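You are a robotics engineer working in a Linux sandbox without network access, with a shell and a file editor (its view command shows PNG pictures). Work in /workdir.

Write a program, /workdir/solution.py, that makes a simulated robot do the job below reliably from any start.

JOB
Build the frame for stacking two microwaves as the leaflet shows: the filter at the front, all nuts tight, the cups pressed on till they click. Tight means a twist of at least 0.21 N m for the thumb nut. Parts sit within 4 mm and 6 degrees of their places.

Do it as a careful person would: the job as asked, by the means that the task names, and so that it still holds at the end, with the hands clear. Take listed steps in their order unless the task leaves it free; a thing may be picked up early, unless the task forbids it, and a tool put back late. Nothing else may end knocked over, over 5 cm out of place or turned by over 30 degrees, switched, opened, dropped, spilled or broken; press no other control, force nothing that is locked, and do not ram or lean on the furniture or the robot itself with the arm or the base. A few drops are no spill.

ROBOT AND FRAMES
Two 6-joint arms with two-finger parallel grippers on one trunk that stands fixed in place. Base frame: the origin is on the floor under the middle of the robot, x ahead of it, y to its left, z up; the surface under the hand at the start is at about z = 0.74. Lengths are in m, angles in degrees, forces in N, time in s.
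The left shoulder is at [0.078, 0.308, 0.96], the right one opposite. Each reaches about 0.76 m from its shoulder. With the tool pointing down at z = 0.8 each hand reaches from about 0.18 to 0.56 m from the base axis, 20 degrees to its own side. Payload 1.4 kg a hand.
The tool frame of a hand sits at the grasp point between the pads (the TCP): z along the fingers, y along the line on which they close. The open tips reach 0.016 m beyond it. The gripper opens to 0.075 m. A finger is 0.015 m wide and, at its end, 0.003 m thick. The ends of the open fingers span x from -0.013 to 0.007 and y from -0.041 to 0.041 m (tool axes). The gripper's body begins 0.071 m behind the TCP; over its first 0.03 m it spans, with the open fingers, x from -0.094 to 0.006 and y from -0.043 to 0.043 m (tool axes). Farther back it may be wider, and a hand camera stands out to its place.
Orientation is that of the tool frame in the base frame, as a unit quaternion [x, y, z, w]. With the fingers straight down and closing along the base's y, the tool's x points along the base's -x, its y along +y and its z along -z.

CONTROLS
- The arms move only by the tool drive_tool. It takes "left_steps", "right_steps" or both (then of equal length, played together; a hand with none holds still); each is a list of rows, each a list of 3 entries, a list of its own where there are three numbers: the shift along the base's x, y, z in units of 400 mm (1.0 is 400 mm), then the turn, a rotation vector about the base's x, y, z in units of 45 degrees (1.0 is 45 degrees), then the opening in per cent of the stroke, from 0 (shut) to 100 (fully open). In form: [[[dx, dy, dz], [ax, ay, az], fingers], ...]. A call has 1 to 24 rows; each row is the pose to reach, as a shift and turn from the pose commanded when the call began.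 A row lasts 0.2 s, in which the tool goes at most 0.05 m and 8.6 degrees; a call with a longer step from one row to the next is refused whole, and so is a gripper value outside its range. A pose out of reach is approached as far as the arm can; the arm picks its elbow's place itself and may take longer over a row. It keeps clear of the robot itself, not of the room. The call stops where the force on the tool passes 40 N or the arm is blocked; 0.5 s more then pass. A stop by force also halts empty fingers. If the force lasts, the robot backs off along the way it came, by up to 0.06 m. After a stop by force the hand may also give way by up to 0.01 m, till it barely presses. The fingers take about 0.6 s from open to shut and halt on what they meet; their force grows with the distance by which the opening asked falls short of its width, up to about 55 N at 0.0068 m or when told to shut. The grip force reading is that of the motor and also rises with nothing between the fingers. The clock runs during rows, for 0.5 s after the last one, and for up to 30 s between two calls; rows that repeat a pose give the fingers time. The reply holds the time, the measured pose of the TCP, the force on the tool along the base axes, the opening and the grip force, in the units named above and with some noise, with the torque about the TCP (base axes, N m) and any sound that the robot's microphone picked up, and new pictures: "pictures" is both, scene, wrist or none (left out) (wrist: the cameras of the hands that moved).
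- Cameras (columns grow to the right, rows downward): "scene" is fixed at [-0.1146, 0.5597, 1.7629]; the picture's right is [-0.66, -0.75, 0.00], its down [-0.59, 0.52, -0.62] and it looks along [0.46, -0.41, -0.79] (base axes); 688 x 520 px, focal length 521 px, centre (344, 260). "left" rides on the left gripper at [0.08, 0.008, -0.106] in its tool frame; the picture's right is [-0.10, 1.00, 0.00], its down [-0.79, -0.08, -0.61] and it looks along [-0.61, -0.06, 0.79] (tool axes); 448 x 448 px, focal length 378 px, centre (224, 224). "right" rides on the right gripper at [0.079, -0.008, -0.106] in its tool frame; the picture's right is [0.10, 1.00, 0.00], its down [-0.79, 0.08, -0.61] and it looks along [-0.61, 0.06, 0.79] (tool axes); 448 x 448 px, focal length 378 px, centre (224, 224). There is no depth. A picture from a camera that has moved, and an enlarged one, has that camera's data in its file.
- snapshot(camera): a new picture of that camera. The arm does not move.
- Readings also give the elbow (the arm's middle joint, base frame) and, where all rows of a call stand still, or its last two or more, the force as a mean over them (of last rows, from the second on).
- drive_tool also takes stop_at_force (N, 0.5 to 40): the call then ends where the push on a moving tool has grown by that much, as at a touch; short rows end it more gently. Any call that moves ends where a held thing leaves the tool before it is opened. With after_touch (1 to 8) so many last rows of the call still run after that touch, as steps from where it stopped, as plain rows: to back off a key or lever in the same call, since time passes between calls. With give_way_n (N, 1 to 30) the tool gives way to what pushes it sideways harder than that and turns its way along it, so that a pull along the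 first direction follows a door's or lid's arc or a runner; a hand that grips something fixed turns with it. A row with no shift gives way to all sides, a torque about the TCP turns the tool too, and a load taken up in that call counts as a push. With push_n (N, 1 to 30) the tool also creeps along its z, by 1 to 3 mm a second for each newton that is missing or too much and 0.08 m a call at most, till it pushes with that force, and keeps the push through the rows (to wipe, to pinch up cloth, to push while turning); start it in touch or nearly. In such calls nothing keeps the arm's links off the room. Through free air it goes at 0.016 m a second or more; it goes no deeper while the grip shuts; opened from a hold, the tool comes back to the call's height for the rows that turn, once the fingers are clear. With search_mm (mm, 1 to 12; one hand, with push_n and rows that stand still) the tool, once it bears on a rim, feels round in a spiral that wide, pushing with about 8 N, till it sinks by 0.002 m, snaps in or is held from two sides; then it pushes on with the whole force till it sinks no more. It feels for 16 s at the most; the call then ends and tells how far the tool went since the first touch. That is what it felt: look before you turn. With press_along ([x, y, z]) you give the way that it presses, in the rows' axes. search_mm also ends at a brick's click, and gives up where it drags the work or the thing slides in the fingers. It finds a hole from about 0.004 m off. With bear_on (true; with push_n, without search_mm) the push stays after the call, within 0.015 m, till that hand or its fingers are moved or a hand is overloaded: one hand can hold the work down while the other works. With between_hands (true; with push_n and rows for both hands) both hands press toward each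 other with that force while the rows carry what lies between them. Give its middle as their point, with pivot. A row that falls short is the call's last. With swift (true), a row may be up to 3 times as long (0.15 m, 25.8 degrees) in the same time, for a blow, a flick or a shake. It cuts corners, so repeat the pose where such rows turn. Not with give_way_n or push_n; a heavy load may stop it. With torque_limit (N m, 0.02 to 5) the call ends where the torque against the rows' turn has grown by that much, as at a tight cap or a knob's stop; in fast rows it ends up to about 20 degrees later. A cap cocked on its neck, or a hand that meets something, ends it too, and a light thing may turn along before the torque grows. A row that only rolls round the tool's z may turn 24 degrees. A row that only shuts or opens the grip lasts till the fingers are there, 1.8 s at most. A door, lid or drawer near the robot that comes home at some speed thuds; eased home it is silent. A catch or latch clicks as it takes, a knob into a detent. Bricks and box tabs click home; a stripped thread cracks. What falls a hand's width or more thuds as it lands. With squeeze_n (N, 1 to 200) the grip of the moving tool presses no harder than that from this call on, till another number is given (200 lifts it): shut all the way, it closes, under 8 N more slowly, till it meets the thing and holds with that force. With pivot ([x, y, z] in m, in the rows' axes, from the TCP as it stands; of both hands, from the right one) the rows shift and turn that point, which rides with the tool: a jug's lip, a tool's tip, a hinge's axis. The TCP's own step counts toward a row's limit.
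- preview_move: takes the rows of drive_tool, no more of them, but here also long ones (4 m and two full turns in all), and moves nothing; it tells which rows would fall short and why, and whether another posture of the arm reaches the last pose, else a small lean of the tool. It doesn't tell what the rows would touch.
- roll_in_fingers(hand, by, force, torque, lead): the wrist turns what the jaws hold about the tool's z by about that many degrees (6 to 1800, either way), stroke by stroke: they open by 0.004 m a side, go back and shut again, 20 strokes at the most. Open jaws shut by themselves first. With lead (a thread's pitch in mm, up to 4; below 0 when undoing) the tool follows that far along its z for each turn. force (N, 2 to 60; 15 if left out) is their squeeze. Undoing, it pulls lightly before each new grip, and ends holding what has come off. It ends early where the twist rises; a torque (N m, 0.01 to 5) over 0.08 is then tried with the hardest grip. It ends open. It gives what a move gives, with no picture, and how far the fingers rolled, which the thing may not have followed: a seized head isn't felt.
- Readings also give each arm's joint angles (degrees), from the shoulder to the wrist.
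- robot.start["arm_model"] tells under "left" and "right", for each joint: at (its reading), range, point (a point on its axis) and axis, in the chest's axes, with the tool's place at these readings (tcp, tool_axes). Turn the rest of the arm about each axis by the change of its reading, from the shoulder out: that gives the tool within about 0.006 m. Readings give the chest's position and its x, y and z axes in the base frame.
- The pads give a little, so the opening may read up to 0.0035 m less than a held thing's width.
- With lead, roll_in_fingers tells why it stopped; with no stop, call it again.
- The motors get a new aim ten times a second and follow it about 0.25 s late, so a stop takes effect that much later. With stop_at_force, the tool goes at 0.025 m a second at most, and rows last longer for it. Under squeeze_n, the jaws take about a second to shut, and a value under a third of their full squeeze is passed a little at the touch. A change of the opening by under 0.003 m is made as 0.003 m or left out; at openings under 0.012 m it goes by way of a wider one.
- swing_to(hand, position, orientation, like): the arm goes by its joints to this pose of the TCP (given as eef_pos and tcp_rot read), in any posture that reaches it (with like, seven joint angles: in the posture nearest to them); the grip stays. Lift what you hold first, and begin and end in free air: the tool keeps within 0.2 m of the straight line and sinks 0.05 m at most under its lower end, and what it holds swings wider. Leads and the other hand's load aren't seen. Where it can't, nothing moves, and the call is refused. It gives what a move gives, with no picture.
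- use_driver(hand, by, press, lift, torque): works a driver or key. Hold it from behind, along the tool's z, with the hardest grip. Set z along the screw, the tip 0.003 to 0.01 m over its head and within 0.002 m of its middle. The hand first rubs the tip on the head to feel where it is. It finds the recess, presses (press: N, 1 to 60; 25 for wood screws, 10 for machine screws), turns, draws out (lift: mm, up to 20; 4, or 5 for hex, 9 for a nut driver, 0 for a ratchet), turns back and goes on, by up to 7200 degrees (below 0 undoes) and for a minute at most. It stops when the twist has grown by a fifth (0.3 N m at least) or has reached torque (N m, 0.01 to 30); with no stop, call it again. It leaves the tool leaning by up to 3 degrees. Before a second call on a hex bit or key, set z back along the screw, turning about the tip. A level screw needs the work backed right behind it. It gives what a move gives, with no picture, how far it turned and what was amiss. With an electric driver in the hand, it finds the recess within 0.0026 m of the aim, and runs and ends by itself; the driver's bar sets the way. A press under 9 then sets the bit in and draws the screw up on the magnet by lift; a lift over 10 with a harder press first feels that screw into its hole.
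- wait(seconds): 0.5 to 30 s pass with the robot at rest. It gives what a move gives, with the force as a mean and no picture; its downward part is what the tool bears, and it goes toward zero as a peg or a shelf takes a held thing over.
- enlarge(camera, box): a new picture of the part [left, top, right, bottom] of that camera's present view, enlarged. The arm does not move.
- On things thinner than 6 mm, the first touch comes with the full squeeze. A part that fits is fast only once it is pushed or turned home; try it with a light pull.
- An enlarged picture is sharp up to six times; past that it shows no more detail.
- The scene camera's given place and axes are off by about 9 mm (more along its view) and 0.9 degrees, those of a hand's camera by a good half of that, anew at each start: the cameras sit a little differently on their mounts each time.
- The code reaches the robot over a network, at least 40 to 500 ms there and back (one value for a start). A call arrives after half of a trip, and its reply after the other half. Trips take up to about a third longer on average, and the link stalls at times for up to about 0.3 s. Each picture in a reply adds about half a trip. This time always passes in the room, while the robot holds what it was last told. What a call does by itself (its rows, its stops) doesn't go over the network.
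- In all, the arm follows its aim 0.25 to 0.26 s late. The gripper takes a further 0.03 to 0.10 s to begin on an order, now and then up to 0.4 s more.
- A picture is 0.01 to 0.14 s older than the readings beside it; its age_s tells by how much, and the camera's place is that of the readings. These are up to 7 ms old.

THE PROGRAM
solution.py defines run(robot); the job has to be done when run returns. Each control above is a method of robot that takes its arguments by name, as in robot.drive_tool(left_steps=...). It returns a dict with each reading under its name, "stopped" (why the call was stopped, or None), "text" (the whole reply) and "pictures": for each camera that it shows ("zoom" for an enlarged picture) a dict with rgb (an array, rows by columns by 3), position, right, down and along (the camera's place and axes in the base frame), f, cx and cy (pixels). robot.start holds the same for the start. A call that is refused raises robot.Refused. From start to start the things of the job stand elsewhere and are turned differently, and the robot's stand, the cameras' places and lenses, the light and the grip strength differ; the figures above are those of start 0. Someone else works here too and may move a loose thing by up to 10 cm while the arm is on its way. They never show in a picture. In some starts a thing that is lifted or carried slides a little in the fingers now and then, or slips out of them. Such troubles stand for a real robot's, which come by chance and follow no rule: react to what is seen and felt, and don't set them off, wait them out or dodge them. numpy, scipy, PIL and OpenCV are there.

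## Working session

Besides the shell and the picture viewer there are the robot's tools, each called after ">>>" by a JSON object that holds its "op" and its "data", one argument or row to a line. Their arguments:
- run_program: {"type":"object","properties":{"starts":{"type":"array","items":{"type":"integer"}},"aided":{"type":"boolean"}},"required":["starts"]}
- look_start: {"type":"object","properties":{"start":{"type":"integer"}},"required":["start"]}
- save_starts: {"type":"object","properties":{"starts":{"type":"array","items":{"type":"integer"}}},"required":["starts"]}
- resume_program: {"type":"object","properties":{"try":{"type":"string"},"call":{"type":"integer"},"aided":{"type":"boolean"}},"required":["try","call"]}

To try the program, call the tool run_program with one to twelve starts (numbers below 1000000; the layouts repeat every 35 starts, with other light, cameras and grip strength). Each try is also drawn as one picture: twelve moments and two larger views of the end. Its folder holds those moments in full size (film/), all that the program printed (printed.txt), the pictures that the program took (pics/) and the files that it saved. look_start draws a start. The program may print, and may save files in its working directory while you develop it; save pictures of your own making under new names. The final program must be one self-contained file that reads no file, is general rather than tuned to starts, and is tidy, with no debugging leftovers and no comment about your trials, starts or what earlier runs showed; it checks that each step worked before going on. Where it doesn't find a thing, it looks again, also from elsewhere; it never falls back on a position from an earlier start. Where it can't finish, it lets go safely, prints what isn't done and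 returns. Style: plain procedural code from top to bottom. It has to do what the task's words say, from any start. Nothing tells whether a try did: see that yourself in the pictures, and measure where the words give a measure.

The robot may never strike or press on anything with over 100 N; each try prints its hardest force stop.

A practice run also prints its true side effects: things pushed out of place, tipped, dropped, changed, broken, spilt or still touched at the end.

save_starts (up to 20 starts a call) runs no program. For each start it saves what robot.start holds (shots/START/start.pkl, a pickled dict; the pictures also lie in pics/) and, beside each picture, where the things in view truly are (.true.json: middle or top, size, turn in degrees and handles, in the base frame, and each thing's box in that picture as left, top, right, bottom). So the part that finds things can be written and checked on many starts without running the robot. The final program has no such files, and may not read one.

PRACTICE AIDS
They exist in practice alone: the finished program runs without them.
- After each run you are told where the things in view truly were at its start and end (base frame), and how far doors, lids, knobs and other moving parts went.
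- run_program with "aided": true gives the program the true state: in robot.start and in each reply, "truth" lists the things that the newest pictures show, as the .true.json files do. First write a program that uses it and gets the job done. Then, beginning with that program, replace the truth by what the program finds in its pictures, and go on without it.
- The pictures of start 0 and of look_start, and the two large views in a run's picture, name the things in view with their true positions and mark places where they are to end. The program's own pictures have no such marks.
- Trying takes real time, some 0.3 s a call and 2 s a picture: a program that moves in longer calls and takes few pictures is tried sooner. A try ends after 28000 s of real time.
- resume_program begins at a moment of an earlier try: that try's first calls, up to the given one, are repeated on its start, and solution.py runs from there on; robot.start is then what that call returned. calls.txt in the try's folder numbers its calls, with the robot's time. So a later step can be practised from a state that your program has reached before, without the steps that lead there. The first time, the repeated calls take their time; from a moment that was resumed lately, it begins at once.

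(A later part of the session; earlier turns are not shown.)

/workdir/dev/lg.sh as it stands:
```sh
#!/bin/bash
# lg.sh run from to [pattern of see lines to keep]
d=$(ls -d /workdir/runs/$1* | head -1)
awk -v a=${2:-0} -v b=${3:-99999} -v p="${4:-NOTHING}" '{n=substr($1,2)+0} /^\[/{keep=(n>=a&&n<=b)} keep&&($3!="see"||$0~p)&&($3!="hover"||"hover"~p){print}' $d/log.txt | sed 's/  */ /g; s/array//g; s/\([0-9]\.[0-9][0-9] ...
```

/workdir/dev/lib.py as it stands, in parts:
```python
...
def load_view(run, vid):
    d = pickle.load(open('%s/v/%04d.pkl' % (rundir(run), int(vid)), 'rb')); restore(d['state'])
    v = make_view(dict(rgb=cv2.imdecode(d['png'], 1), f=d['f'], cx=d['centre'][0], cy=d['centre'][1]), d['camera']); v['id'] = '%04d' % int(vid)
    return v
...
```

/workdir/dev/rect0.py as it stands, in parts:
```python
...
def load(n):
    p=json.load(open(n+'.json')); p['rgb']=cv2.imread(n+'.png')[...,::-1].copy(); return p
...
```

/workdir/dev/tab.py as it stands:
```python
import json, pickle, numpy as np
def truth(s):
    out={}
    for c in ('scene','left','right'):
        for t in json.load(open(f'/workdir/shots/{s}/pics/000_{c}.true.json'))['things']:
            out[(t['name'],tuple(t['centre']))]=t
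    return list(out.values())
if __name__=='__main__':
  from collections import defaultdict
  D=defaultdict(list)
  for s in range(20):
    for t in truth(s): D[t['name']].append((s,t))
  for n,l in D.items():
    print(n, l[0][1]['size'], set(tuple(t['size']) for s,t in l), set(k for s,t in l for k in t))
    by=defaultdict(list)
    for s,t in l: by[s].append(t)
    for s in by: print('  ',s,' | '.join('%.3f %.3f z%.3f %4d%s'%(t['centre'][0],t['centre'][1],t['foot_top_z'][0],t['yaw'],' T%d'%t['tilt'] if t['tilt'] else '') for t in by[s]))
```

```bash
cd /workdir; bash dev/lg.sh 042 0 9999 hover; python3 dev/tru.py 042 0 9999 long
```

```text
[272 682s] RESUMED /workdir/runs/041_start36/ck/0272_t6819_5_long_vent.pkl 681.9 681.9
[273 683s] CHECKPOINT 5 long vent real 466
[278 696s] grasp long vent 1 22 12.3 ('right', 'steep 46', 3, 'lean 27', ([-9., 0., 23.]), ([ 13., 78., 45., 23., 60., 105.]))
[281 707s] grasp long vent 1 22 12.2 ('right', 'steep 39', 3, 'lean 27', ([-7., 0., 23.]), ([ 15., 75., 46., 27., 68., 105.]))
[284 714s] hover [[0.6, 1.0, 1.4]] 0.23
[285 715s] closed long vent 1 2.6 of 3.0 60.3 (4.92 0.14 -0.40 | 0.05 0.70 -0.03)
[286 718s] lifted [-14.20 -5.53 -49.11] [ -2.96 -3.09 -16.71 ] [ 0.5 0.4 -5.1]
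[296 740s] at [[-2.4, 5.1, 50.7], [-5.6, 4.7, 69.8]] [ 4.1 1.3 -1.3]
[296 740s] hover [[-2.1, 2.9, -2.3]] 0.84
[297 743s] hover [[0.1, 1.9, 0.0]] 0.44
[298 746s] hover [[0.6, 1.0, 1.9]] 0.34
[300 749s] at [[1.6, 3.4, 49.4], [0.4, 3.0, 68.7]] [ 2.2 1.1 -0.8]
[302 756s] at [[-0.2, 2.8, 50.5], [-0.3, 2.3, 71.5]] [-4. -0.5 -2.1]
[304 763s] at [[-0.0, 3.1, 53.5], [-0.4, 2.7, 73.2]] [-4.4 -0.1 -1.5]
[310 773s] at [[-0.1, 5.2, 55.4], [-0.7, 4.5, 80.1]] [ 1.6 0.4 -1.5]
[310 773s] hover [[0.1, 3.2, 2.4]] 0.91
[311 776s] hover [[-1.1, 1.7, 1.4]] 0.82
[312 779s] hover [[-0.3, 1.7, 2.2]] 0.83
[313 782s] hover [[-0.0, 1.1, 1.2]] 0.65
[315 786s] at [[-0.3, 3.2, 46.6], [1.1, 2.6, 69.5]] [ 0.9 0. -2.1]
[317 789s] at [[0.0, 3.4, 44.8], [1.3, 2.8, 68.1]] [ 0.5 0.2 -0.8]
[319 794s] hover [[1.6, 4.9, 14.0]] 0.96
[320 797s] hover [[1.2, 2.1, 3.2]] 0.28
[321 800s] hover [[-0.8, 1.2, 1.0]] 0.21
[323 803s] at [[1.1, -0.4, 32.8], [0.1, -0.8, 49.3]] [-1.7 -0.3 0.1]
[325 810s] at [[0.5, -1.8, 33.7], [-0.1, -2.0, 44.4]] [ 2.9 1.9 -1.7]
[330 820s] SEATED? long vent 1 True [[0.3, -0.2, 0.3], [1.1, -0.2, 1.4]] 0.75
[330 820s] STEP DONE long vent
[331 822s] CHECKPOINT 6 short vent real 648
[331 822s] FAILED Traceback (most recent call last):
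 File "solution.py", line 2361, in run
 install(robot, kind, place)
 ~~~~~~~^^^^^^^^^^^^^^^^^^^^
 File "solution.py", line 2455, in install
 if DBG['done'] > 1: raise RuntimeError('enough')
 ^^^^^^^^^^^^^^^^^^^^^^^^^^^^
RuntimeError: enough

287 r long vent 1 est [221.2 -67.4  90.8] yaw 83 tilt 25 true [225.2 -62.9  90. ] -96.0 25
289 r long vent 1 est [125.9   1.5 105.3] yaw 90 tilt 6 true [128.7   6.  106. ] -90.0 7
291 l long vent 1 est [125.9   1.5 105.2] yaw 90 tilt 6 true [128.7   6.  105. ] -90.0 7
293 l long vent 1 est [128.1   7.8 104.1] yaw 90 tilt 7 true [128.8   7.  105. ] -90.0 7
295 r long vent 1 est [124.3   3.1  87.5] yaw 90 tilt 6 true [124.5   2.3  88. ] -90.0 6
296 l long vent 1 est [124.3   3.1  87.5] yaw 90 tilt 6 true [124.5   2.3  88. ] -90.0 6
300 l long vent 1 est [128.5   1.7  85.2] yaw 90 tilt 7 true [129.3  -0.   86. ] -90.0 7
302 l long vent 1 est [127.4   1.5  87.4] yaw 90 tilt 7 true [128.2  -0.9  88. ] -91.0 7
304 l long vent 1 est [127.9   1.7  89.9] yaw 90 tilt 7 true [129.3  -0.   90. ] -91.0 7
307 l long vent 1 est [129.5  -0.2 102.7] yaw 90 tilt 6 true [131.1  -3.2 102. ] -91.0 7
309 r long vent 1 est [126.4   3.6  94.6] yaw 90 tilt 6 true [128.5   2.   95. ] -91.0 7
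310 l long vent 1 est [126.9   3.5  94.3] yaw 90 tilt 7 true [128.5   2.   95. ] -91.0 7
315 l long vent 1 est [127.5   1.2  84.5] yaw 90 tilt 7 true [128.3   0.   85. ] -91.0 7
317 l long vent 1 est [127.8   2.   83.1] yaw 90 tilt 7 true [129.3  -0.   83. ] -91.0 7
319 l long vent 1 est [127.9   1.4  82.7] yaw 90 tilt 7 true [129.3  -0.   83. ] -91.0 7
323 l long vent 1 est [128.   -1.4  67.8] yaw 90 tilt 7 true [128.1  -2.9  69. ] -90.0 7
325 l long vent 1 est [127.6  -2.1  67.1] yaw 90 tilt 7 true [128.1  -2.9  67. ] -90.0 7
```

>>> {"op": "resume_program", "data": {
  "try": "041_start37",
  "call": 174,
  "aided": true
}}

```text
start 37: the program ran to its end; ended at 563 s after 118 calls; force stops 0; side effects: none; picture: runs/043_start37/film.png
truly, at the start (base frame, m): stacking plate middle [0.449, -0.008, 0.781], turned -90.0 degrees; air filter middle [0.212, -0.106, 0.772], turned -91.0 degrees; short vent panel middle [0.395, 0.383, 0.772], turned 3.0 degrees; top rail middle [0.408, 0.308, 0.768], turned -87.0 degrees; rear stop middle [0.695, 0.276, 0.764], turned -124.0 degrees; corner pillar middle [0.24, 0.462, 0.765], turned -68.0 degrees; corner pillar middle [0.35, 0.683, 0.765], turned -157.0 degrees; long vent panel middle [0.666, 0.004, 0.772], turned -80.0 degrees; short vent panel middle [0.487, -0.41, 0.772], turned -2.0 degrees; top rail middle [0.498, -0.335, 0.768], turned -92.0 degrees; rear stop middle [0.597, -0.553, 0.764], turned -91.0 degrees; corner pillar middle [0.275, -0.642, 0.765], turned -1.0 degrees; corner pillar middle [0.686, -0.455, 0.765], turned 177.0 degrees; thumb nut middle [0.362, 0.559, 0.755], turned -99.0 degrees; foot cup middle [0.501, 0.544, 0.757], turned -92.0 degrees; thumb nut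 middle [0.411, 0.545, 0.755], turned -92.0 degrees
truly, at the end (base frame, m): stacking plate middle [0.449, -0.008, 0.781], turned -90.0 degrees; air filter middle [0.212, -0.106, 0.772], turned -91.0 degrees; short vent panel middle [0.395, 0.383, 0.772], turned 3.0 degrees; top rail middle [0.408, 0.308, 0.768], turned -87.0 degrees; rear stop middle [0.695, 0.276, 0.764], turned -124.0 degrees; corner pillar middle [0.579, 0.223, 0.769], turned 179.0 degrees; long vent panel middle [0.578, -0.006, 0.768], turned -90.0 degrees; short vent panel middle [0.487, -0.41, 0.772], turned -2.0 degrees; top rail middle [0.498, -0.335, 0.768], turned -92.0 degrees; rear stop middle [0.597, -0.553, 0.764], turned -91.0 degrees; corner pillar middle [0.579, -0.237, 0.769], turned -180.0 degrees; thumb nut middle [0.362, 0.559, 0.755], turned -99.0 degrees; foot cup middle [0.501, 0.544, 0.757], turned -92.0 degrees; thumb nut middle [0.411, 0.545, 0.755], turned -92.0 degrees; foot cup middle [0.498, 0.474, 0.757], turned -92.0 degrees; thumb nut middle [0.298, -0.537, 0.755], turned -90.0 degrees
```

>>> {"op": "resume_program", "data": {
  "try": "041_start39",
  "call": 158,
  "aided": true
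}}

```text
start 39: the program ran to its end; ended at 965 s after 328 calls; force stops 0; side effects: none; picture: runs/044_start39/film.png
truly, at the start (base frame, m): stacking plate middle [0.425, -0.01, 0.781], turned -89.0 degrees; air filter middle [0.223, -0.045, 0.772], turned -92.0 degrees; short vent panel middle [0.442, 0.386, 0.772], turned -2.0 degrees; top rail middle [0.448, 0.31, 0.768], turned -92.0 degrees; rear stop middle [0.585, 0.562, 0.764], turned 7.0 degrees; corner pillar middle [0.612, 0.463, 0.765], turned 73.0 degrees; corner pillar middle [0.354, 0.623, 0.765], turned -34.0 degrees; long vent panel middle [0.67, -0.067, 0.772], turned -85.0 degrees; short vent panel middle [0.33, -0.41, 0.772], turned -2.0 degrees; top rail middle [0.341, -0.336, 0.768], turned -92.0 degrees; rear stop middle [0.626, -0.424, 0.764], turned 81.0 degrees; corner pillar middle [0.652, -0.507, 0.765], turned 153.0 degrees; corner pillar middle [0.625, -0.607, 0.765], turned 95.0 degrees; thumb nut middle [0.238, 0.51, 0.747], turned 91.0 degrees; foot cup middle [0.453, 0.54, 0.757], turned -90.0 degrees; thumb nut middle [0.349, 0.544, 0.756], turned -26.0 degrees
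truly, at the end (base frame, m): stacking plate middle [0.425, -0.01, 0.781], turned -89.0 degrees; air filter middle [0.223, -0.045, 0.772], turned -92.0 degrees; short vent panel middle [0.442, 0.386, 0.772], turned -2.0 degrees; top rail middle [0.448, 0.31, 0.768], turned -92.0 degrees; rear stop middle [0.585, 0.562, 0.764], turned 7.0 degrees; corner pillar middle [0.549, 0.224, 0.769], turned 91.0 degrees; long vent panel middle [0.555, -0.006, 0.784], turned -89.0 degrees; short vent panel middle [0.33, -0.41, 0.772], turned -2.0 degrees; top rail middle [0.341, -0.336, 0.768], turned -92.0 degrees; rear stop middle [0.626, -0.424, 0.764], turned 81.0 degrees; corner pillar middle [0.56, -0.236, 0.769], turned -179.0 degrees; corner pillar middle [0.3, -0.243, 0.769], turned -179.0 degrees; thumb nut middle [0.238, 0.51, 0.747], turned 91.0 degrees; foot cup middle [0.453, 0.54, 0.757], turned -90.0 degrees; thumb nut middle [0.349, 0.544, 0.756], turned -26.0 degrees; foot cup middle [0.453, 0.47, 0.757], turned -90.0 degrees
```

>>> {"op": "resume_program", "data": {
  "try": "041_start44",
  "call": 298,
  "aided": true
}}

```text
start 44: the program ran to its end; ended at 1285 s after 279 calls; force stops 0; side effects: none; picture: runs/045_start44/film.png
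truly, at the start (base frame, m): stacking plate middle [0.45, 0.002, 0.781], turned -93.0 degrees; air filter middle [0.228, -0.063, 0.772], turned -82.0 degrees; short vent panel middle [0.448, 0.393, 0.772], turned 0.0 degrees; top rail middle [0.456, 0.318, 0.768], turned -90.0 degrees; rear stop middle [0.457, 0.606, 0.764], turned 74.0 degrees; corner pillar middle [0.23, 0.399, 0.765], turned 134.0 degrees; corner pillar middle [0.267, 0.47, 0.765], turned 5.0 degrees; long vent panel middle [0.668, -0.047, 0.772], turned -84.0 degrees; short vent panel middle [0.387, -0.403, 0.772], turned -3.0 degrees; top rail middle [0.399, -0.329, 0.768], turned -93.0 degrees; rear stop middle [0.306, -0.65, 0.764], turned -40.0 degrees; corner pillar middle [0.219, -0.651, 0.765], turned 154.0 degrees; corner pillar middle [0.702, -0.513, 0.765], turned 128.0 degrees; thumb nut middle [0.348, 0.517, 0.755], turned -90.0 degrees; foot cup middle [0.51, 0.512, 0.757], turned -42.0 degrees; thumb nut middle [0.413, 0.517, 0.755], turned -90.0 degrees
truly, at the end (base frame, m): stacking plate middle [0.451, 0.002, 0.781], turned -93.0 degrees; air filter middle [0.228, -0.063, 0.772], turned -82.0 degrees; short vent panel middle [0.448, 0.393, 0.772], turned 0.0 degrees; top rail middle [0.456, 0.318, 0.768], turned -90.0 degrees; rear stop middle [0.457, 0.606, 0.764], turned 74.0 degrees; corner pillar middle [0.592, 0.225, 0.769], turned 179.0 degrees; corner pillar middle [0.332, 0.237, 0.769], turned -3.0 degrees; long vent panel middle [0.564, -0.019, 0.758], turned -108.0 degrees; short vent panel middle [0.387, -0.403, 0.772], turned -3.0 degrees; top rail middle [0.399, -0.329, 0.768], turned -93.0 degrees; rear stop middle [0.306, -0.65, 0.764], turned -40.0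 degrees; corner pillar middle [0.31, -0.221, 0.769], turned 177.0 degrees; corner pillar middle [0.57, -0.234, 0.769], turned 177.0 degrees; thumb nut middle [0.348, 0.517, 0.755], turned -90.0 degrees; foot cup middle [0.51, 0.512, 0.757], turned -42.0 degrees; thumb nut middle [0.413, 0.517, 0.755], turned -90.0 degrees
```

```bash
cd /workdir; for r in 043 044; do bash dev/lg.sh $r 0 9999 hover | head -120; done
```

```text
[174 331s] RESUMED /workdir/runs/041_start37/ck/0174_t3306_5_long_vent.pkl 330.6 330.6
[175 332s] CHECKPOINT 5 long vent real 252
[180 343s] grasp long vent 1 22 14.0 ('left', 'steep 62', 3, 'lean 21', ([12., 0., 26.]), ([ 18., 77., 43., 10., 46., -54.]))
[182 348s] grasp long vent 1 22 13.8 ('left', 'steep 62', 3, 'lean 21', ([12., 0., 26.]), ([ 18., 77., 43., 10., 46., -54.]))
[185 353s] hover [[1.5, 0.2, 7.4]] 0.65
[186 355s] SETBACK the fingers do not get round a long vent
[194 374s] grasp long vent 1 22 14.0 ('left', 'steep 62', 3, 'lean 21', ([12., 0., 26.]), ([ 18., 77., 43., 10., 46., -54.]))
[196 379s] grasp long vent 1 22 14.7 ('left', 'steep 63', 3, 'lean 27', ([12., 0., 26.]), ([ 18., 75., 48., 6., 47., -55.]))
[199 383s] hover [[2.1, -0.1, 5.7]] 0.72
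[200 385s] closed long vent 1 2.5 of 3.0 59.9 (-4.80 2.22 0.22 | 0.07 -0.64 0.55)
[201 387s] lifted [-10.38 2.24 -38.57] [4.68 0.10 1.49] [ 3.9 -1.1 -3.5]
[211 404s] at [[0.2, -3.6, 88.4], [2.0, -4.2, 66.1]] [-2.2 0.5 -1.5]
[211 404s] hover [[1.2, -2.4, 13.1]] 0.98
[212 407s] hover [[0.2, -0.5, -0.7]] 0.44
[214 410s] at [[0.3, -2.5, 69.4], [3.0, -2.9, 49.8]] [-1.9 -0.1 1.1]
[216 416s] at [[-1.5, -0.9, 70.9], [1.3, -1.4, 50.3]] [-0.4 0.7 -1.6]
[218 422s] at [[0.5, -3.9, 71.5], [4.9, -4.5, 50.3]] [ 1.7 -0.1 -2.8]
[224 430s] at [[-2.2, -3.2, 83.1], [0.3, -3.7, 62.8]] [-1.8 0.3 -2.2]
[224 430s] hover [[-0.4, -1.9, 9.8]] 0.44
[225 432s] hover [[2.1, -1.4, 5.7]] 0.54
[226 434s] hover [[-0.4, 0.0, -0.3]] 0.24
[228 437s] at [[2.8, -2.1, 69.7], [1.5, -2.6, 50.1]] [0.5 0.2 2.3]
[230 443s] at [[0.6, -2.6, 72.9], [3.3, -3.2, 50.7]] [ 4.2 -0.1 -0.8]
[232 450s] at [[2.2, -2.7, 71.8], [4.6, -3.2, 50.7]] [ 3.4 0.6 -1.1]
[238 457s] at [[-3.9, -3.5, 78.1], [-0.3, -4.0, 57.0]] [-1.9 0.5 -1.3]
[238 457s] hover [[-0.9, -2.2, 4.0]] 0.81
[239 460s] hover [[-0.0, -2.1, 3.9]] 0.90
[240 462s] hover [[-0.4, -0.4, 5.5]] 0.47
[242 465s] at [[0.4, -1.9, 71.6], [1.1, -2.5, 49.8]] [ 0.2 -1.5 0.2]
[244 471s] at [[-0.9, -2.4, 71.4], [2.0, -2.9, 50.3]] [ 4.8 -0.1 -1.3]
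[246 477s] at [[-0.8, -3.2, 73.0], [3.6, -3.8, 50.7]] [ 1.8 0.7 -2.6]
[248 480s] SETBACK a long vent does not go in
[257 494s] at [[-1.4, -3.4, 87.8], [0.2, -4.1, 64.2]] [-2.4 -0.2 -1.3]
[257 494s] hover [[-0.0, -2.3, 11.2]] 0.89
[258 497s] hover [[0.9, -2.0, 3.2]] 0.66
[259 499s] hover [[-0.2, 0.0, 0.2]] 0.61
[261 502s] at [[1.6, -1.6, 72.2], [1.3, -2.1, 50.2]] [-0.3 0.4 1.9]
[263 508s] at [[0.3, -3.1, 73.4], [2.5, -3.7, 50.4]] [ 4.6 0. -1.9]
[265 514s] at [[-1.1, -3.3, 71.0], [2.1, -3.8, 50.5]] [ 5.6 -0.9 -2.2]
[271 522s] at [[-2.9, -3.3, 84.9], [1.2, -3.8, 63.9]] [-3.1 0.8 -1.3]
[271 522s] hover [[1.0, -2.1, 10.9]] 0.67
[272 524s] hover [[1.8, -2.0, 3.3]] 0.77
[273 527s] hover [[-1.6, -0.6, -0.8]] 0.65
[275 530s] at [[-0.0, -2.4, 70.2], [-0.6, -3.0, 47.7]] [-1.3 0.1 -0.5]
[277 532s] at [[-0.3, -2.3, 65.3], [-1.0, -2.9, 43.4]] [-0.6 -0.1 -0.4]
[279 536s] hover [[1.1, -4.2, 10.5]] 0.81
[280 539s] hover [[-1.2, -1.3, 1.3]] 0.14
[281 541s] hover [[-2.1, -0.7, -0.6]] 0.42
[282 544s] hover [[0.4, 0.1, 0.2]] 0.19
[284 546s] at [[0.5, 2.1, 43.7], [-0.0, 1.7, 26.8]] [-0.6 -0.1 -0.4]
[289 554s] SEATED? long vent 1 True [[0.7, 0.5, -0.3], [-1.9, 0.5, -0.1]] 0.39
[289 554s] STEP DONE long vent
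[290 556s] CHECKPOINT 6 short vent real 546
[290 556s] FAILED Traceback (most recent call last):
 File "solution.py", line 2361, in run
 install(robot, kind, place)
 ~~~~~~~^^^^^^^^^^^^^^^^^^^^
 File "solution.py", line 2455, in install
 if DBG['done'] > 1: raise RuntimeError('enough')
 ^^^^^^^^^^^^^^^^^^^^^^^^^^^^
RuntimeError: enough

[158 300s] RESUMED /workdir/runs/041_start39/ck/0158_t3004_5_long_vent.pkl 300.4 300.4
[159 302s] CHECKPOINT 5 long vent real 182
[164 314s] grasp long vent 1 22 9.9 ('right', 'steep 41', 3, 'lean 27', ([-7., 0., 23.]), ([10., 75., 45., 29., 63., 96.]))
[167 323s] grasp long vent 1 22 9.9 ('right', 'steep 36', 3, 'lean 27', ([-5., 0., 23.]), ([12., 72., 48., 30., 71., 97.]))
[170 328s] hover [[0.5, 0.5, 2.8]] 0.36
[171 329s] closed long vent 1 2.8 of 3.0 53.1 (4.52 3.01 -3.94 | -0.02 0.68 0.19)
[172 332s] lifted [-12.02 -4.46 -38.92 ] [-0.28 -3.49 -2.54] [-2.7 -0.6 -4.3]
[182 349s] at [[4.7, 3.4, 55.2], [6.3, 3.0, 73.3]] [ 3.5 1.6 -3.9]
[182 349s] hover [[4.5, 1.3, 2.2]] 0.60
[183 352s] hover [[-5.3, -1.6, -3.5]] 1.24
[184 354s] hover [[0.0, 1.1, 4.3]] 0.37
[186 357s] at [[0.0, 3.7, 44.2], [0.4, 3.1, 66.9]] [ 2.6 0.8 -1.8]
[188 361s] hover [[0.4, 5.6, 13.1]] 0.58
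[189 364s] hover [[-0.2, 3.2, 7.2]] 0.58
[190 366s] hover [[0.2, 1.7, 8.9]] 0.61
[191 369s] hover [[-0.4, 1.5, 5.4]] 0.57
[194 374s] at [[1.7, -1.0, 25.3], [0.5, -1.4, 45.4]] [-1.6 0.1 -1.3]
[196 378s] at [[2.2, 1.7, 12.0], [1.3, 1.5, 26.4]] [-4.7 -3.7 2.6]
[198 384s] at [[1.9, 2.6, 2.6], [1.1, 1.7, 30.1]] [-1.1 -3.1 1.5]
[200 391s] at [[2.0, 2.9, 2.1], [1.0, 1.9, 30.5]] [-1.5 -3.7 2.5]
[205 402s] FOLLOW 0.52 0.60 n 550 (1.60 0.15 -0.12 | -0.09 -0.03 0.32)
[205 402s] FOLLOW 0.52 0.61 n 562 (11.53 -5.16 0.10 | -0.02 -0.00 2.75)
[205 402s] SEATED? long vent 1 True [[1.5, 3.2, 2.3], [0.5, 2.2, 31.1]] 3.83
[209 414s] FOLLOW 0.66 0.87 n 140 (0.79 -0.16 0.43 | -0.02 0.08 0.10)
[210 416s] hover [[-1.5, 0.1, 0.2]] 0.28
[221 435s] FOLLOW 0.61 0.61 n 626 (0.27 -0.82 -1.24 | 0.06 0.04 -0.18)
[221 435s] FOLLOW 0.61 0.61 n 626 (0.27 -0.82 -1.26 | 0.06 0.03 -0.18)
[221 435s] SEATED? long vent 1 True [[1.2, 2.8, 1.6], [0.6, 1.7, 31.2]] 4.24
[225 443s] hover [[0.5, -0.1, 3.2]] 0.27
[236 461s] FOLLOW 0.59 0.58 n 624 (1.17 -0.09 -1.43 | 0.05 0.08 0.06)
[236 461s] FOLLOW 0.59 0.59 n 627 (3.17 -1.86 -0.16 | -0.01 0.02 0.79)
[236 461s] SEATED? long vent 1 True [[1.5, 2.7, 2.0], [1.0, 1.7, 30.3]] 3.79
[236 461s] SETBACK a long vent does not sit in its place
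[242 476s] grasp long vent 1 22 2.5 ('right', 'steep 34', 3, 'lean 0', ([-7., -0., 18.]), ([ 18., 66., 58., 46., 58., 110.]))
[245 484s] grasp long vent 1 22 2.4 ('right', 'steep 35', 3, 'lean 0', ([-7., -0., 18.]), ([ 17., 64., 63., 40., 57., 110.]))
[248 489s] hover [[0.1, 1.0, 2.1]] 0.29
[249 490s] closed long vent 1 2.8 of 3.0 53.3 (2.08 -0.98 -0.67 | 0.51 0.30 0.23)
[250 492s] lifted [ -5.94 -3.22 -24.68] [ 1.52 -2.27 -3.12] [ 0.7 0.6 -3.6]
[260 509s] at [[1.5, 3.9, 58.4], [1.8, 3.3, 80.3]] [ 0.6 1.2 -0.9]
[260 509s] hover [[0.7, 1.2, 5.4]] 0.77
[261 512s] hover [[1.2, 0.5, 6.2]] 0.73
[262 514s] hover [[0.5, 0.3, -0.8]] 0.44
[264 517s] at [[2.1, 2.7, 46.4], [0.9, 2.1, 69.2]] [ 0. 0.4 -1. ]
[266 520s] at [[1.9, 2.4, 42.3], [0.3, 1.9, 64.7]] [ 0.1 -0.1 -0.4]
[268 523s] hover [[-0.5, 3.8, 11.3]] 0.78
[269 526s] hover [[-2.7, 2.3, 4.4]] 0.77
[270 528s] hover [[-2.7, 1.3, 1.4]] 0.50
[271 531s] hover [[-1.5, 1.3, 2.1]] 0.37
[274 536s] at [[1.8, -0.5, 25.5], [1.1, -0.9, 43.9]] [ 0.3 0.8 -1.1]
[276 540s] at [[1.6, 1.9, 10.2], [2.2, 1.5, 26.8]] [-4. -3.7 2.3]
[278 546s] FOLLOW 0.63 0.96 n 146 (1.34 0.92 0.08 | -0.12 -0.02 0.13)
[278 546s] at [[0.6, 3.3, 3.3], [1.6, 2.5, 29.9]] [ 3.7 -0.9 1.5]
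[280 553s] FOLLOW 0.57 0.85 n 143 (2.94 0.28 0.80 | -0.10 0.05 0.50)
[280 553s] at [[-2.5, 3.0, 2.3], [1.9, 2.2, 29.0]] [ 3.6 -1.8 1.9]
[285 564s] FOLLOW 0.51 0.57 n 554 (1.79 1.48 -0.53 | -0.11 0.02 0.20)
[285 564s] FOLLOW 0.51 0.63 n 529 (7.03 -4.54 0.39 | 0.15 -0.17 -3.06)
[285 564s] SEATED? long vent 1 True [[-1.8, 3.6, 1.2], [1.0, 2.7, 30.2]] 4.28
[290 576s] hover [[-1.3, -1.0, 1.5]] 0.30
[301 594s] FOLLOW 0.50 0.56 n 626 (2.80 -2.90 -1.11 | -0.06 0.04 0.60)
[301 594s] FOLLOW 0.50 0.56 n 630 (8.62 -5.89 -0.60 | -0.04 -0.06 2.09)
[301 594s] SEATED? long vent 1 True [[-1.6, 2.6, 0.8], [0.2, 1.6, 30.2]] 4.24
[305 603s] hover [[-0.5, 1.0, 1.3]] 0.25
[316 621s] FOLLOW 0.48 0.53 n 628 (0.65 -1.47 -0.89 | -0.11 0.01 -0.01)
[316 621s] FOLLOW 0.48 0.57 n 629 (5.47 -4.61 -0.27 | 0.03 -0.02 1.42)
[316 621s] SEATED? long vent 1 True [[-1.0, 2.3, 0.2], [0.1, 1.3, 30.3]] 4.45
[316 621s] SETBACK a long vent does not sit in its place
[322 636s] grasp long vent 1 22 2.5 ('right', 'steep 34', 3, 'lean 0', ([-7., -0., 18.]), ([ 18., 64., 61., 43., 58., 110.]))
[325 644s] grasp long vent 1 22 2.4 ('right', 'steep 35', 3, 'lean 0', ([-7., -0., 18.]), ([ 18., 62., 65., 38., 58., 111.]))
[328 648s] hover [[-0.1, 2.0, 3.5]] 0.48
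[329 650s] closed long vent 1 2.8 of 3.0 52.9 (3.83 -1.92 -2.13 | 0.39 0.37 0.17)
[330 652s] lifted [ -6.94 -1.95 -24.25] [-0.12 -0.10 0.32] [-0.2 -0.7 -2.7]
[340 668s] at [[1.4, 5.8, 60.8], [-0.3, 5.3, 81.6]] [ 0.5 0. -1.5]
[340 668s] hover [[1.0, 2.9, 7.8]] 0.67
[341 671s] hover [[1.5, 1.1, 4.7]] 0.58
[342 674s] hover [[1.0, 0.6, 1.0]] 0.44
[344 676s] at [[2.2, 3.7, 46.1], [2.1, 3.2, 67.8]] [-1. 0. -1.1]
[346 679s] at [[0.3, 3.0, 39.2], [0.7, 2.5, 60.4]] [-2.9 0.1 -1.2]
[348 683s] hover [[-1.1, 3.8, 7.7]] 0.58
[349 685s] hover [[-2.7, 2.2, 4.7]] 0.81
[350 688s] hover [[-2.5, 0.9, -2.4]] 0.59
[351 690s] hover [[-0.7, 0.5, -2.2]] 0.42
[353 693s] FOLLOW 0.70 0.92 n 145 (0.98 -1.84 -0.50 | -0.07 -0.02 0.46)
[353 693s] at [[-1.1, 0.1, 29.3], [2.5, -0.3, 48.3]] [ 1.1 0.5 -0.4]
[355 696s] at [[-0.2, 0.4, 26.5], [2.7, -0.1, 46.9]] [-0.1 0.5 -1.6]
[357 702s] at [[-0.4, -1.8, 30.1], [0.7, -2.0, 44.6]] [ 2.5 1.5 -2.7]
[359 706s] at [[1.0, 2.4, 10.5], [2.6, 2.1, 26.1]] [-1. -1.7 2. ]
[361 713s] at [[1.0, 3.6, 4.0], [2.5, 2.9, 29.0]] [ 2. -2.3 1.8]
[363 719s] FOLLOW 0.66 0.97 n 144 (0.65 1.12 0.21 | -0.09 -0.00 -0.08)
[363 719s] at [[1.2, 2.4, 3.7], [2.3, 1.7, 28.3]] [ 1.8 -2.5 2.1]
[368 730s] FOLLOW 0.61 0.60 n 552 (1.37 -0.41 -0.77 | -0.17 -0.04 0.21)
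[368 730s] FOLLOW 0.61 0.62 n 564 (10.03 -4.88 -0.53 | -0.15 0.00 2.25)
[368 730s] SEATED? long vent 1 True [[0.6, 2.9, 1.5], [0.8, 1.9, 30.4]] 4.00
[373 742s] hover [[-0.8, -1.5, 2.7]] 0.23
[384 760s] FOLLOW 0.59 0.61 n 628 (1.01 -0.34 -1.77 | 0.20 0.08 -0.13)
[384 760s] FOLLOW 0.59 0.61 n 628 (1.00 -0.33 -1.80 | 0.21 0.08 -0.13)
[384 760s] SEATED? long vent 1 True [[0.7, 3.0, -0.2], [1.1, 1.9, 30.5]] 4.49
[388 769s] hover [[-0.2, 0.7, 3.1]] 0.27
[399 787s] FOLLOW 0.59 0.60 n 625 (0.93 -0.94 -0.77 | 0.07 0.04 0.08)
[399 787s] FOLLOW 0.59 0.60 n 628 (5.49 -3.61 -0.13 | 0.04 -0.05 1.34)
[399 787s] SEATED? long vent 1 True [[0.8, 2.9, 0.1], [0.8, 1.8, 30.8]] 4.53
[399 787s] SETBACK a long vent does not sit in its place
[405 802s] grasp long vent 1 22 2.5 ('right', 'steep 34', 3, 'lean 0', ([-7., -0., 18.]), ([ 18., 64., 61., 43., 58., 110.]))
[408 810s] grasp long vent 1 22 2.4 ('right', 'steep 35', 3, 'lean 0', ([-7., -0., 18.]), ([ 18., 62., 65., 38., 58., 111.]))
[411 814s] hover [[-0.4, 1.6, 2.4]] 0.47
[412 816s] closed long vent 1 2.8 of 3.0 53.3 (3.12 -1.18 -0.50 | 0.17 0.56 0.07)
[413 818s] lifted [ -6.82 -2.71 -24.32] [ 1.06 -0.81 -1.72] [ 0.6 0. -1.9]
[423 834s] at [[2.6, 3.5, 63.5], [0.8, 2.7, 89.0]] [ 0. 0.6 -1. ]
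[423 834s] hover [[1.7, 1.1, 10.5]] 1.17
[424 837s] hover [[1.6, 0.0, 1.0]] 0.67
[425 839s] hover [[-0.5, 0.5, -4.6]] 0.73
[427 842s] at [[0.6, 2.1, 45.9], [0.0, 1.6, 67.3]] [-0.3 -0.5 -1.2]
[429 845s] at [[1.2, 2.0, 43.9], [0.6, 1.5, 65.4]] [-2.3 -0.4 -0.7]
[431 848s] hover [[-1.1, 3.3, 13.8]] 0.78
[432 851s] hover [[-0.2, 2.1, 4.5]] 0.40
[433 853s] hover [[-1.9, 1.5, -2.2]] 0.33
[434 855s] hover [[-1.8, 1.1, 0.7]] 0.35
[437 860s] at [[2.0, -0.9, 32.0], [1.7, -1.2, 48.4]] [ 0.3 1.1 -0.5]
[439 864s] at [[2.2, -0.5, 30.4], [1.7, -0.8, 47.5]] [ 0.2 -0.1 -0.8]
[441 870s] at [[0.0, -1.3, 31.0], [0.8, -1.7, 48.8]] [ 3.9 0.7 -2.9]
[443 876s] FOLLOW 0.67 0.83 n 145 (-4.52 0.77 -0.12 | -0.01 -0.03 -0.43)
```

```bash
cd /workdir; python3 dev/tru.py 044 180 240 long; ls runs/044_start39/v | head -60 | tr '\n' ' '; cat dev/lib.py | head -70
```

```text
181 r long vent 1 est [135.2   0.9  90.3] yaw 90 tilt 3 true [135.1   2.6  92. ] -90.0 3
182 l long vent 1 est [135.1   1.2  90. ] yaw 90 tilt 3 true [135.1   2.6  92. ] -90.0 3
186 l long vent 1 est [130.3   1.7  81.7] yaw 90 tilt 3 true [130.1   2.7  83. ] -90.0 3
188 l long vent 1 est [130.1   2.2  82.5] yaw 90 tilt 3 true [130.1   2.7  83. ] -90.0 3
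194 l long vent 1 est [130.   -2.1  61.3] yaw 90 tilt 3 true [130.   -1.3  63. ] -90.0 3
196 l long vent 1 est [131.1   2.   45.5] yaw 90 tilt 2 true [131.    1.7  47. ] -90.0 2
198 l long vent 1 est [131.3   0.1  42.2] yaw 90 tilt 2 true [131.    1.7  44. ] -90.0 3
200 l long vent 1 est [131.4   0.1  42.5] yaw 90 tilt 2 true [131.    1.7  44. ] -90.0 3
0161.fit 0161.pkl 0164.fit 0164.pkl 0167.fit 0167.pkl 0173.fit 0173.pkl 0175.fit 0175.pkl 0177.fit 0177.pkl 0179.fit 0179.pkl 0181.fit 0181.pkl 0182.fit 0182.pkl 0186.fit 0186.pkl 0188.fit 0188.pkl 0194.fit 0194.pkl 0196.fit 0196.pkl 0198.fit 0198.pkl 0200.fit 0200.pkl 0205.fit 0205.pkl 0209.fit 0209.pkl 0221.fit 0221.pkl 0224.fit 0224.pkl 0236.fit 0236.pkl 0239.fit 0239.pkl 0242.fit 0242.pkl 0245.fit 0245.pkl 0251.fit 0251.pkl 0253.fit 0253.pkl 0255.fit 0255.pkl 0257.fit 0257.pkl 0259.fit 0259.pkl 0260.fit 0260.pkl 0264.fit 0264.pkl import glob as _g
exec(''.join(open(p).read() for p in sorted(_g.glob('/workdir/src/*.py'))) + open('/workdir/dev/harness.py').read())
def log(*a): print(*a)
def many(path):
    out = []
    if os.path.exists(path):
        with open(path, 'rb') as f:
            while True:
                try: out.append(pickle.load(f))
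                except EOFError: break
    return out
def rundir(r): return (_g.glob('/workdir/runs/%s' % r) or sorted(_g.glob('/workdir/runs/%s*' % r)))[0]
def load_view(run, vid):
    d = pickle.load(open('%s/v/%04d.pkl' % (rundir(run), int(vid)), 'rb')); restore(d['state'])
    v = make_view(dict(rgb=cv2.imdecode(d['png'], 1), f=d['f'], cx=d['centre'][0], cy=d['centre'][1]), d['camera']); v['id'] = '%04d' % int(vid)
    return v
def view_ids(run): return sorted(int(os.path.basename(p)[:4]) for p in _g.glob(rundir(run) + '/v/*.pkl'))
def dots(img, U, col, sc, r=0.6):
    for u in U: cv2.circle(img, tuple(np.round((u * sc - 0.5) * 16).astype(int).tolist()), int(16 * r), col, -1, cv2.LINE_AA, 4)
def overlay(view, fits, sc=1.0):
    img = cv2.resize(np.ascontiguousarray(view['rgb']), None, fx=sc, fy=sc, interpolation=cv2.INTER_CUBIC if sc > 1 else cv2.INTER_AREA)
    for f in fits:
        U = project(view, moved(f['pose'], f['dbg'][2])); g = f['dbg'][1]
        dots(img, U[g], (0, 255, 0) if f.get('found', True) else (255, 255, 0), sc); dots(img, U[~g], (255, 0, 255), sc)
    cv2.putText(img, view.get('id', ''), (2, 12), 0, 0.45, (255, 255, 0), 1)
    return img
def sheet(imgs, cols, out='/workdir/m.png'):
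    h = max(i.shape[0] for i in imgs); w = max(i.shape[1] for i in imgs); cols = min(cols, len(imgs))
    W = np.zeros((h * ((len(imgs) + cols - 1) // cols), w * cols, 3), np.uint8)
    for k, i in enumerate(imgs): W[h * (k // cols):h * (k // cols) + i.shape[0], w * (k % cols):w * (k % cols) + i.shape[1]] = i
    cv2.imwrite(out, W[..., ::-1])
def dbg_sight(view, name, fit, found):
    if fit:
        view.setdefault('fits', []).append(dict(fit, found=found, name=name))
        if VERBOSE[0]: print('  see', view.get('id'), name, found, 'sup %.2f n %d sur %.1f' % (fit['support'], fit['count'], fit['surprise']), fmt(untwist(inverse(inverse(where(view['camera'])) @ where(name)) @ fit['pose'])), fit.get('note', ''))
def dbg_view(view): pass
def plot(series, w=440, h=300, title=''):
    img = np.full((h, w, 3), 255, np.uint8); X = np.concatenate([s[0] for s in series]); Y = np.concatenate([s[1] for s in series])
    x0, x1, y0, y1 = X.min(), X.max() + 1e-9, Y.min(), Y.max() + 1e-9
    f = lambda x, y: (int(45 + (x - x0) / (x1 - x0) * (w - 55)), int(h - 20 - (y - y0) / (y1 - y0) * (h - 40)))
    for y in np.linspace(y0, y1, 5): cv2.line(img, f(x0, y), f(x1, y), (225, 225, 225)); cv2.putText(img, '%.2f' % y, (0, f(x0, y)[1] + 4), 0, 0.38, (0, 0, 0))
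    for x in np.linspace(x0, x1, 5): cv2.line(img, f(x, y0), f(x, y1), (225, 225, 225)); cv2.putText(img, '%.2f' % x, (f(x, y0)[0] - 22, h - 4), 0, 0.38, (0, 0, 0))
    for s, c in zip(series, [(220, 0, 0), (0, 0, 220), (0, 150, 0), (200, 120, 0), (150, 0, 150), (0, 150, 150)] * 9):
        P = [f(x, y) for x, y in zip(s[0], s[1])]
        for p in P: cv2.circle(img, p, 2, c, -1)
        if len(s) > 2:
            for a, b in zip(P[:-1], P[1:]): cv2.line(img, a, b, c, 1, cv2.LINE_AA)
    cv2.putText(img, title, (50, 12), 0, 0.45, (0, 0, 0)); return img

VERBOSE = [True]
def replay_view(run, i):
    """Loads a view but keeps the present filter, taking over only the arms' postures."""
    keep = state(); v = load_view(run, i); post = {h: {k: ARM[h][k] for k in POSTURE + ('opening', 'read')} for h in ARM}; restore(keep)
    for h, arm in ARM.items():
        k = np.exp(-np.linalg.norm(post[h]['q'] - arm['q']) / 40); w = slice(arm['columns'].stop - 6, arm['columns'].stop)
        FILTER['cov'][w] *= k; FILTER['cov'][:, w] *= k; FILTER['cov'][w, w] += np.diag(WANDER ** 2 * (1 - k ** 2)); arm['terms'][-6:] *= k; arm.update(post[h])
    return v
sys_path = __import__('sys').path; sys_path.insert(0, '/workdir/dev')
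from tab import truth as start_truth
TRUE_NAME = {'pillar': 'corner pillar', 'nut': 'thumb nut', 'cup': 'foot cup', 'stop': 'rear stop', 'rail': 'top rail', 'short vent': 'short vent panel', 'long vent': 'long vent panel', 'filter': 'air filter', 'plate': 'stacking plate'}
```

```bash
cd /workdir; python3 - <<'EOF'
exec(open('/workdir/dev/lib.py').read())
ims=[]
for i in (188,194,196,198,205,221):
    v=load_view('044',i); ims.append(cv2.resize(v['rgb'],None,fx=1.4,fy=1.4,interpolation=cv2.INTER_CUBIC))
im=np.vstack([np.hstack(ims[:3]),np.hstack(ims[3:])])
cv2.imwrite('m.png',im[:,:,::-1])
EOF
```

```text
(no output)
```

View /workdir/m.png

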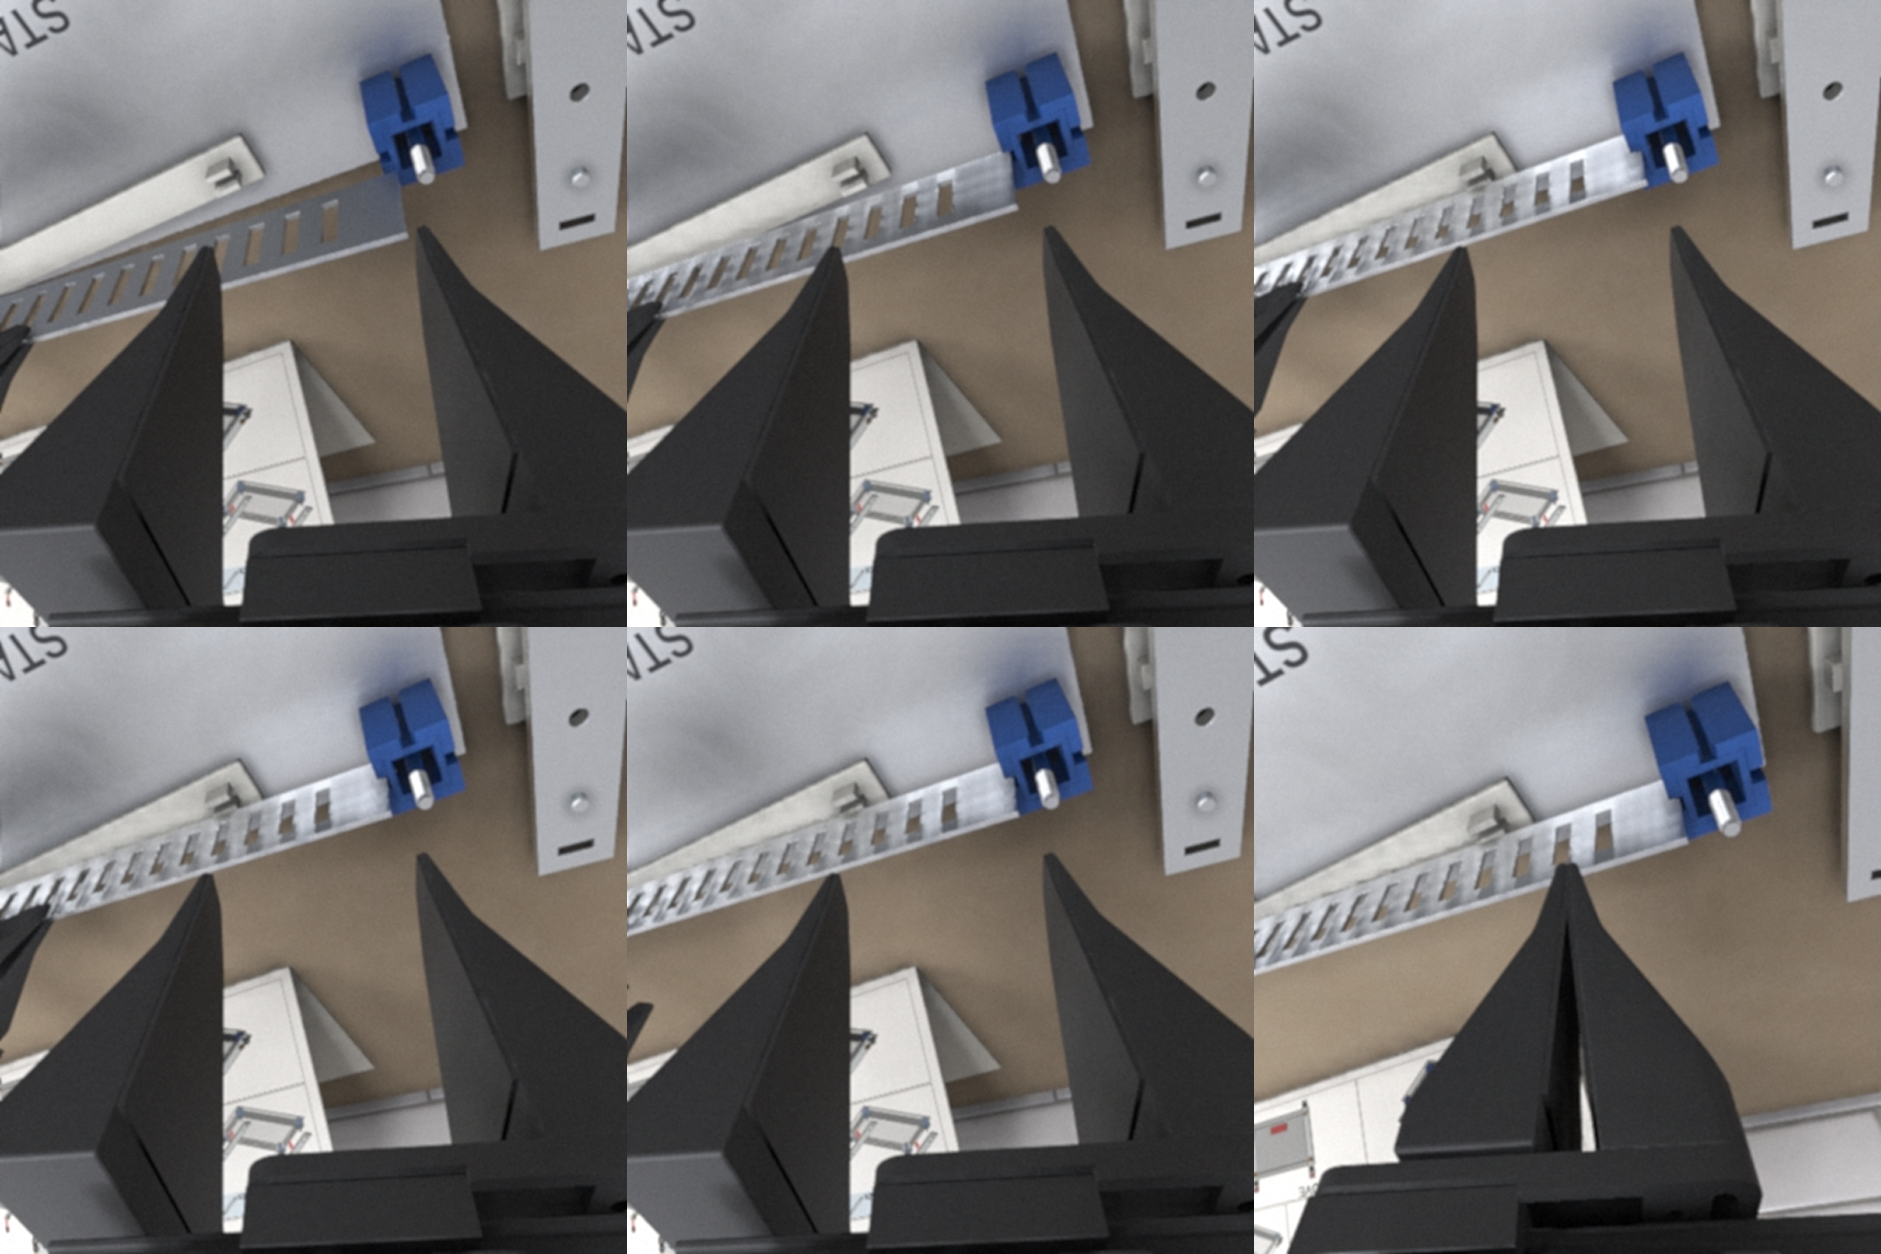

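```bash
cd /workdir; python3 - <<'EOF'
exec(open('/workdir/dev/lib.py').read())
ims=[]
for r,i in (('044',161),('044',167),('044',173),('044',175),('044',177),('044',239),('042',287),('043',202)):
    v=load_view(r,i); ims.append(v['rgb'])
im=np.vstack([np.hstack(ims[:4]),np.hstack(ims[4:])])
cv2.imwrite('m.png',im[:,:,::-1])
EOF
ls runs/044_start39 runs/044_start39/film; cat runs/044_start39/printed.txt | tail -5; ls shots | head -50 | tr '\n' ' '; python3 -c "
import json,glob
f=glob.glob('/workdir/shots/4/pics/*scene*.true.json') or glob.glob('/workdir/shots/*/pics/*scene*.true.json')
d=json.load(open(f[0])); print(f[0]); d=d['things'] if isinstance(d,dict) else d; print(set(t['name'] for t in d))"
```

```text
runs/044_start39:
calls.pkl
calls.txt
ck
film
film.png
log.txt
pics
printed.txt
solution.py
v

runs/044_start39/film:
00_0s.png
01_43s.png
02_83s.png
03_121s.png
04_174s.png
05_248s.png
06_310s.png
07_428s.png
08_588s.png
09_725s.png
10_853s.png
11_965s.png
0 1 10 11 12 13 14 15 16 17 18 19 2 3 4 5 6 7 8 9 /workdir/shots/4/pics/000_scene.true.json
{'long vent panel', 'corner pillar', 'foot cup', 'stacking plate', 'short vent panel', 'air filter', 'top rail', 'thumb nut', 'rear stop'}
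```

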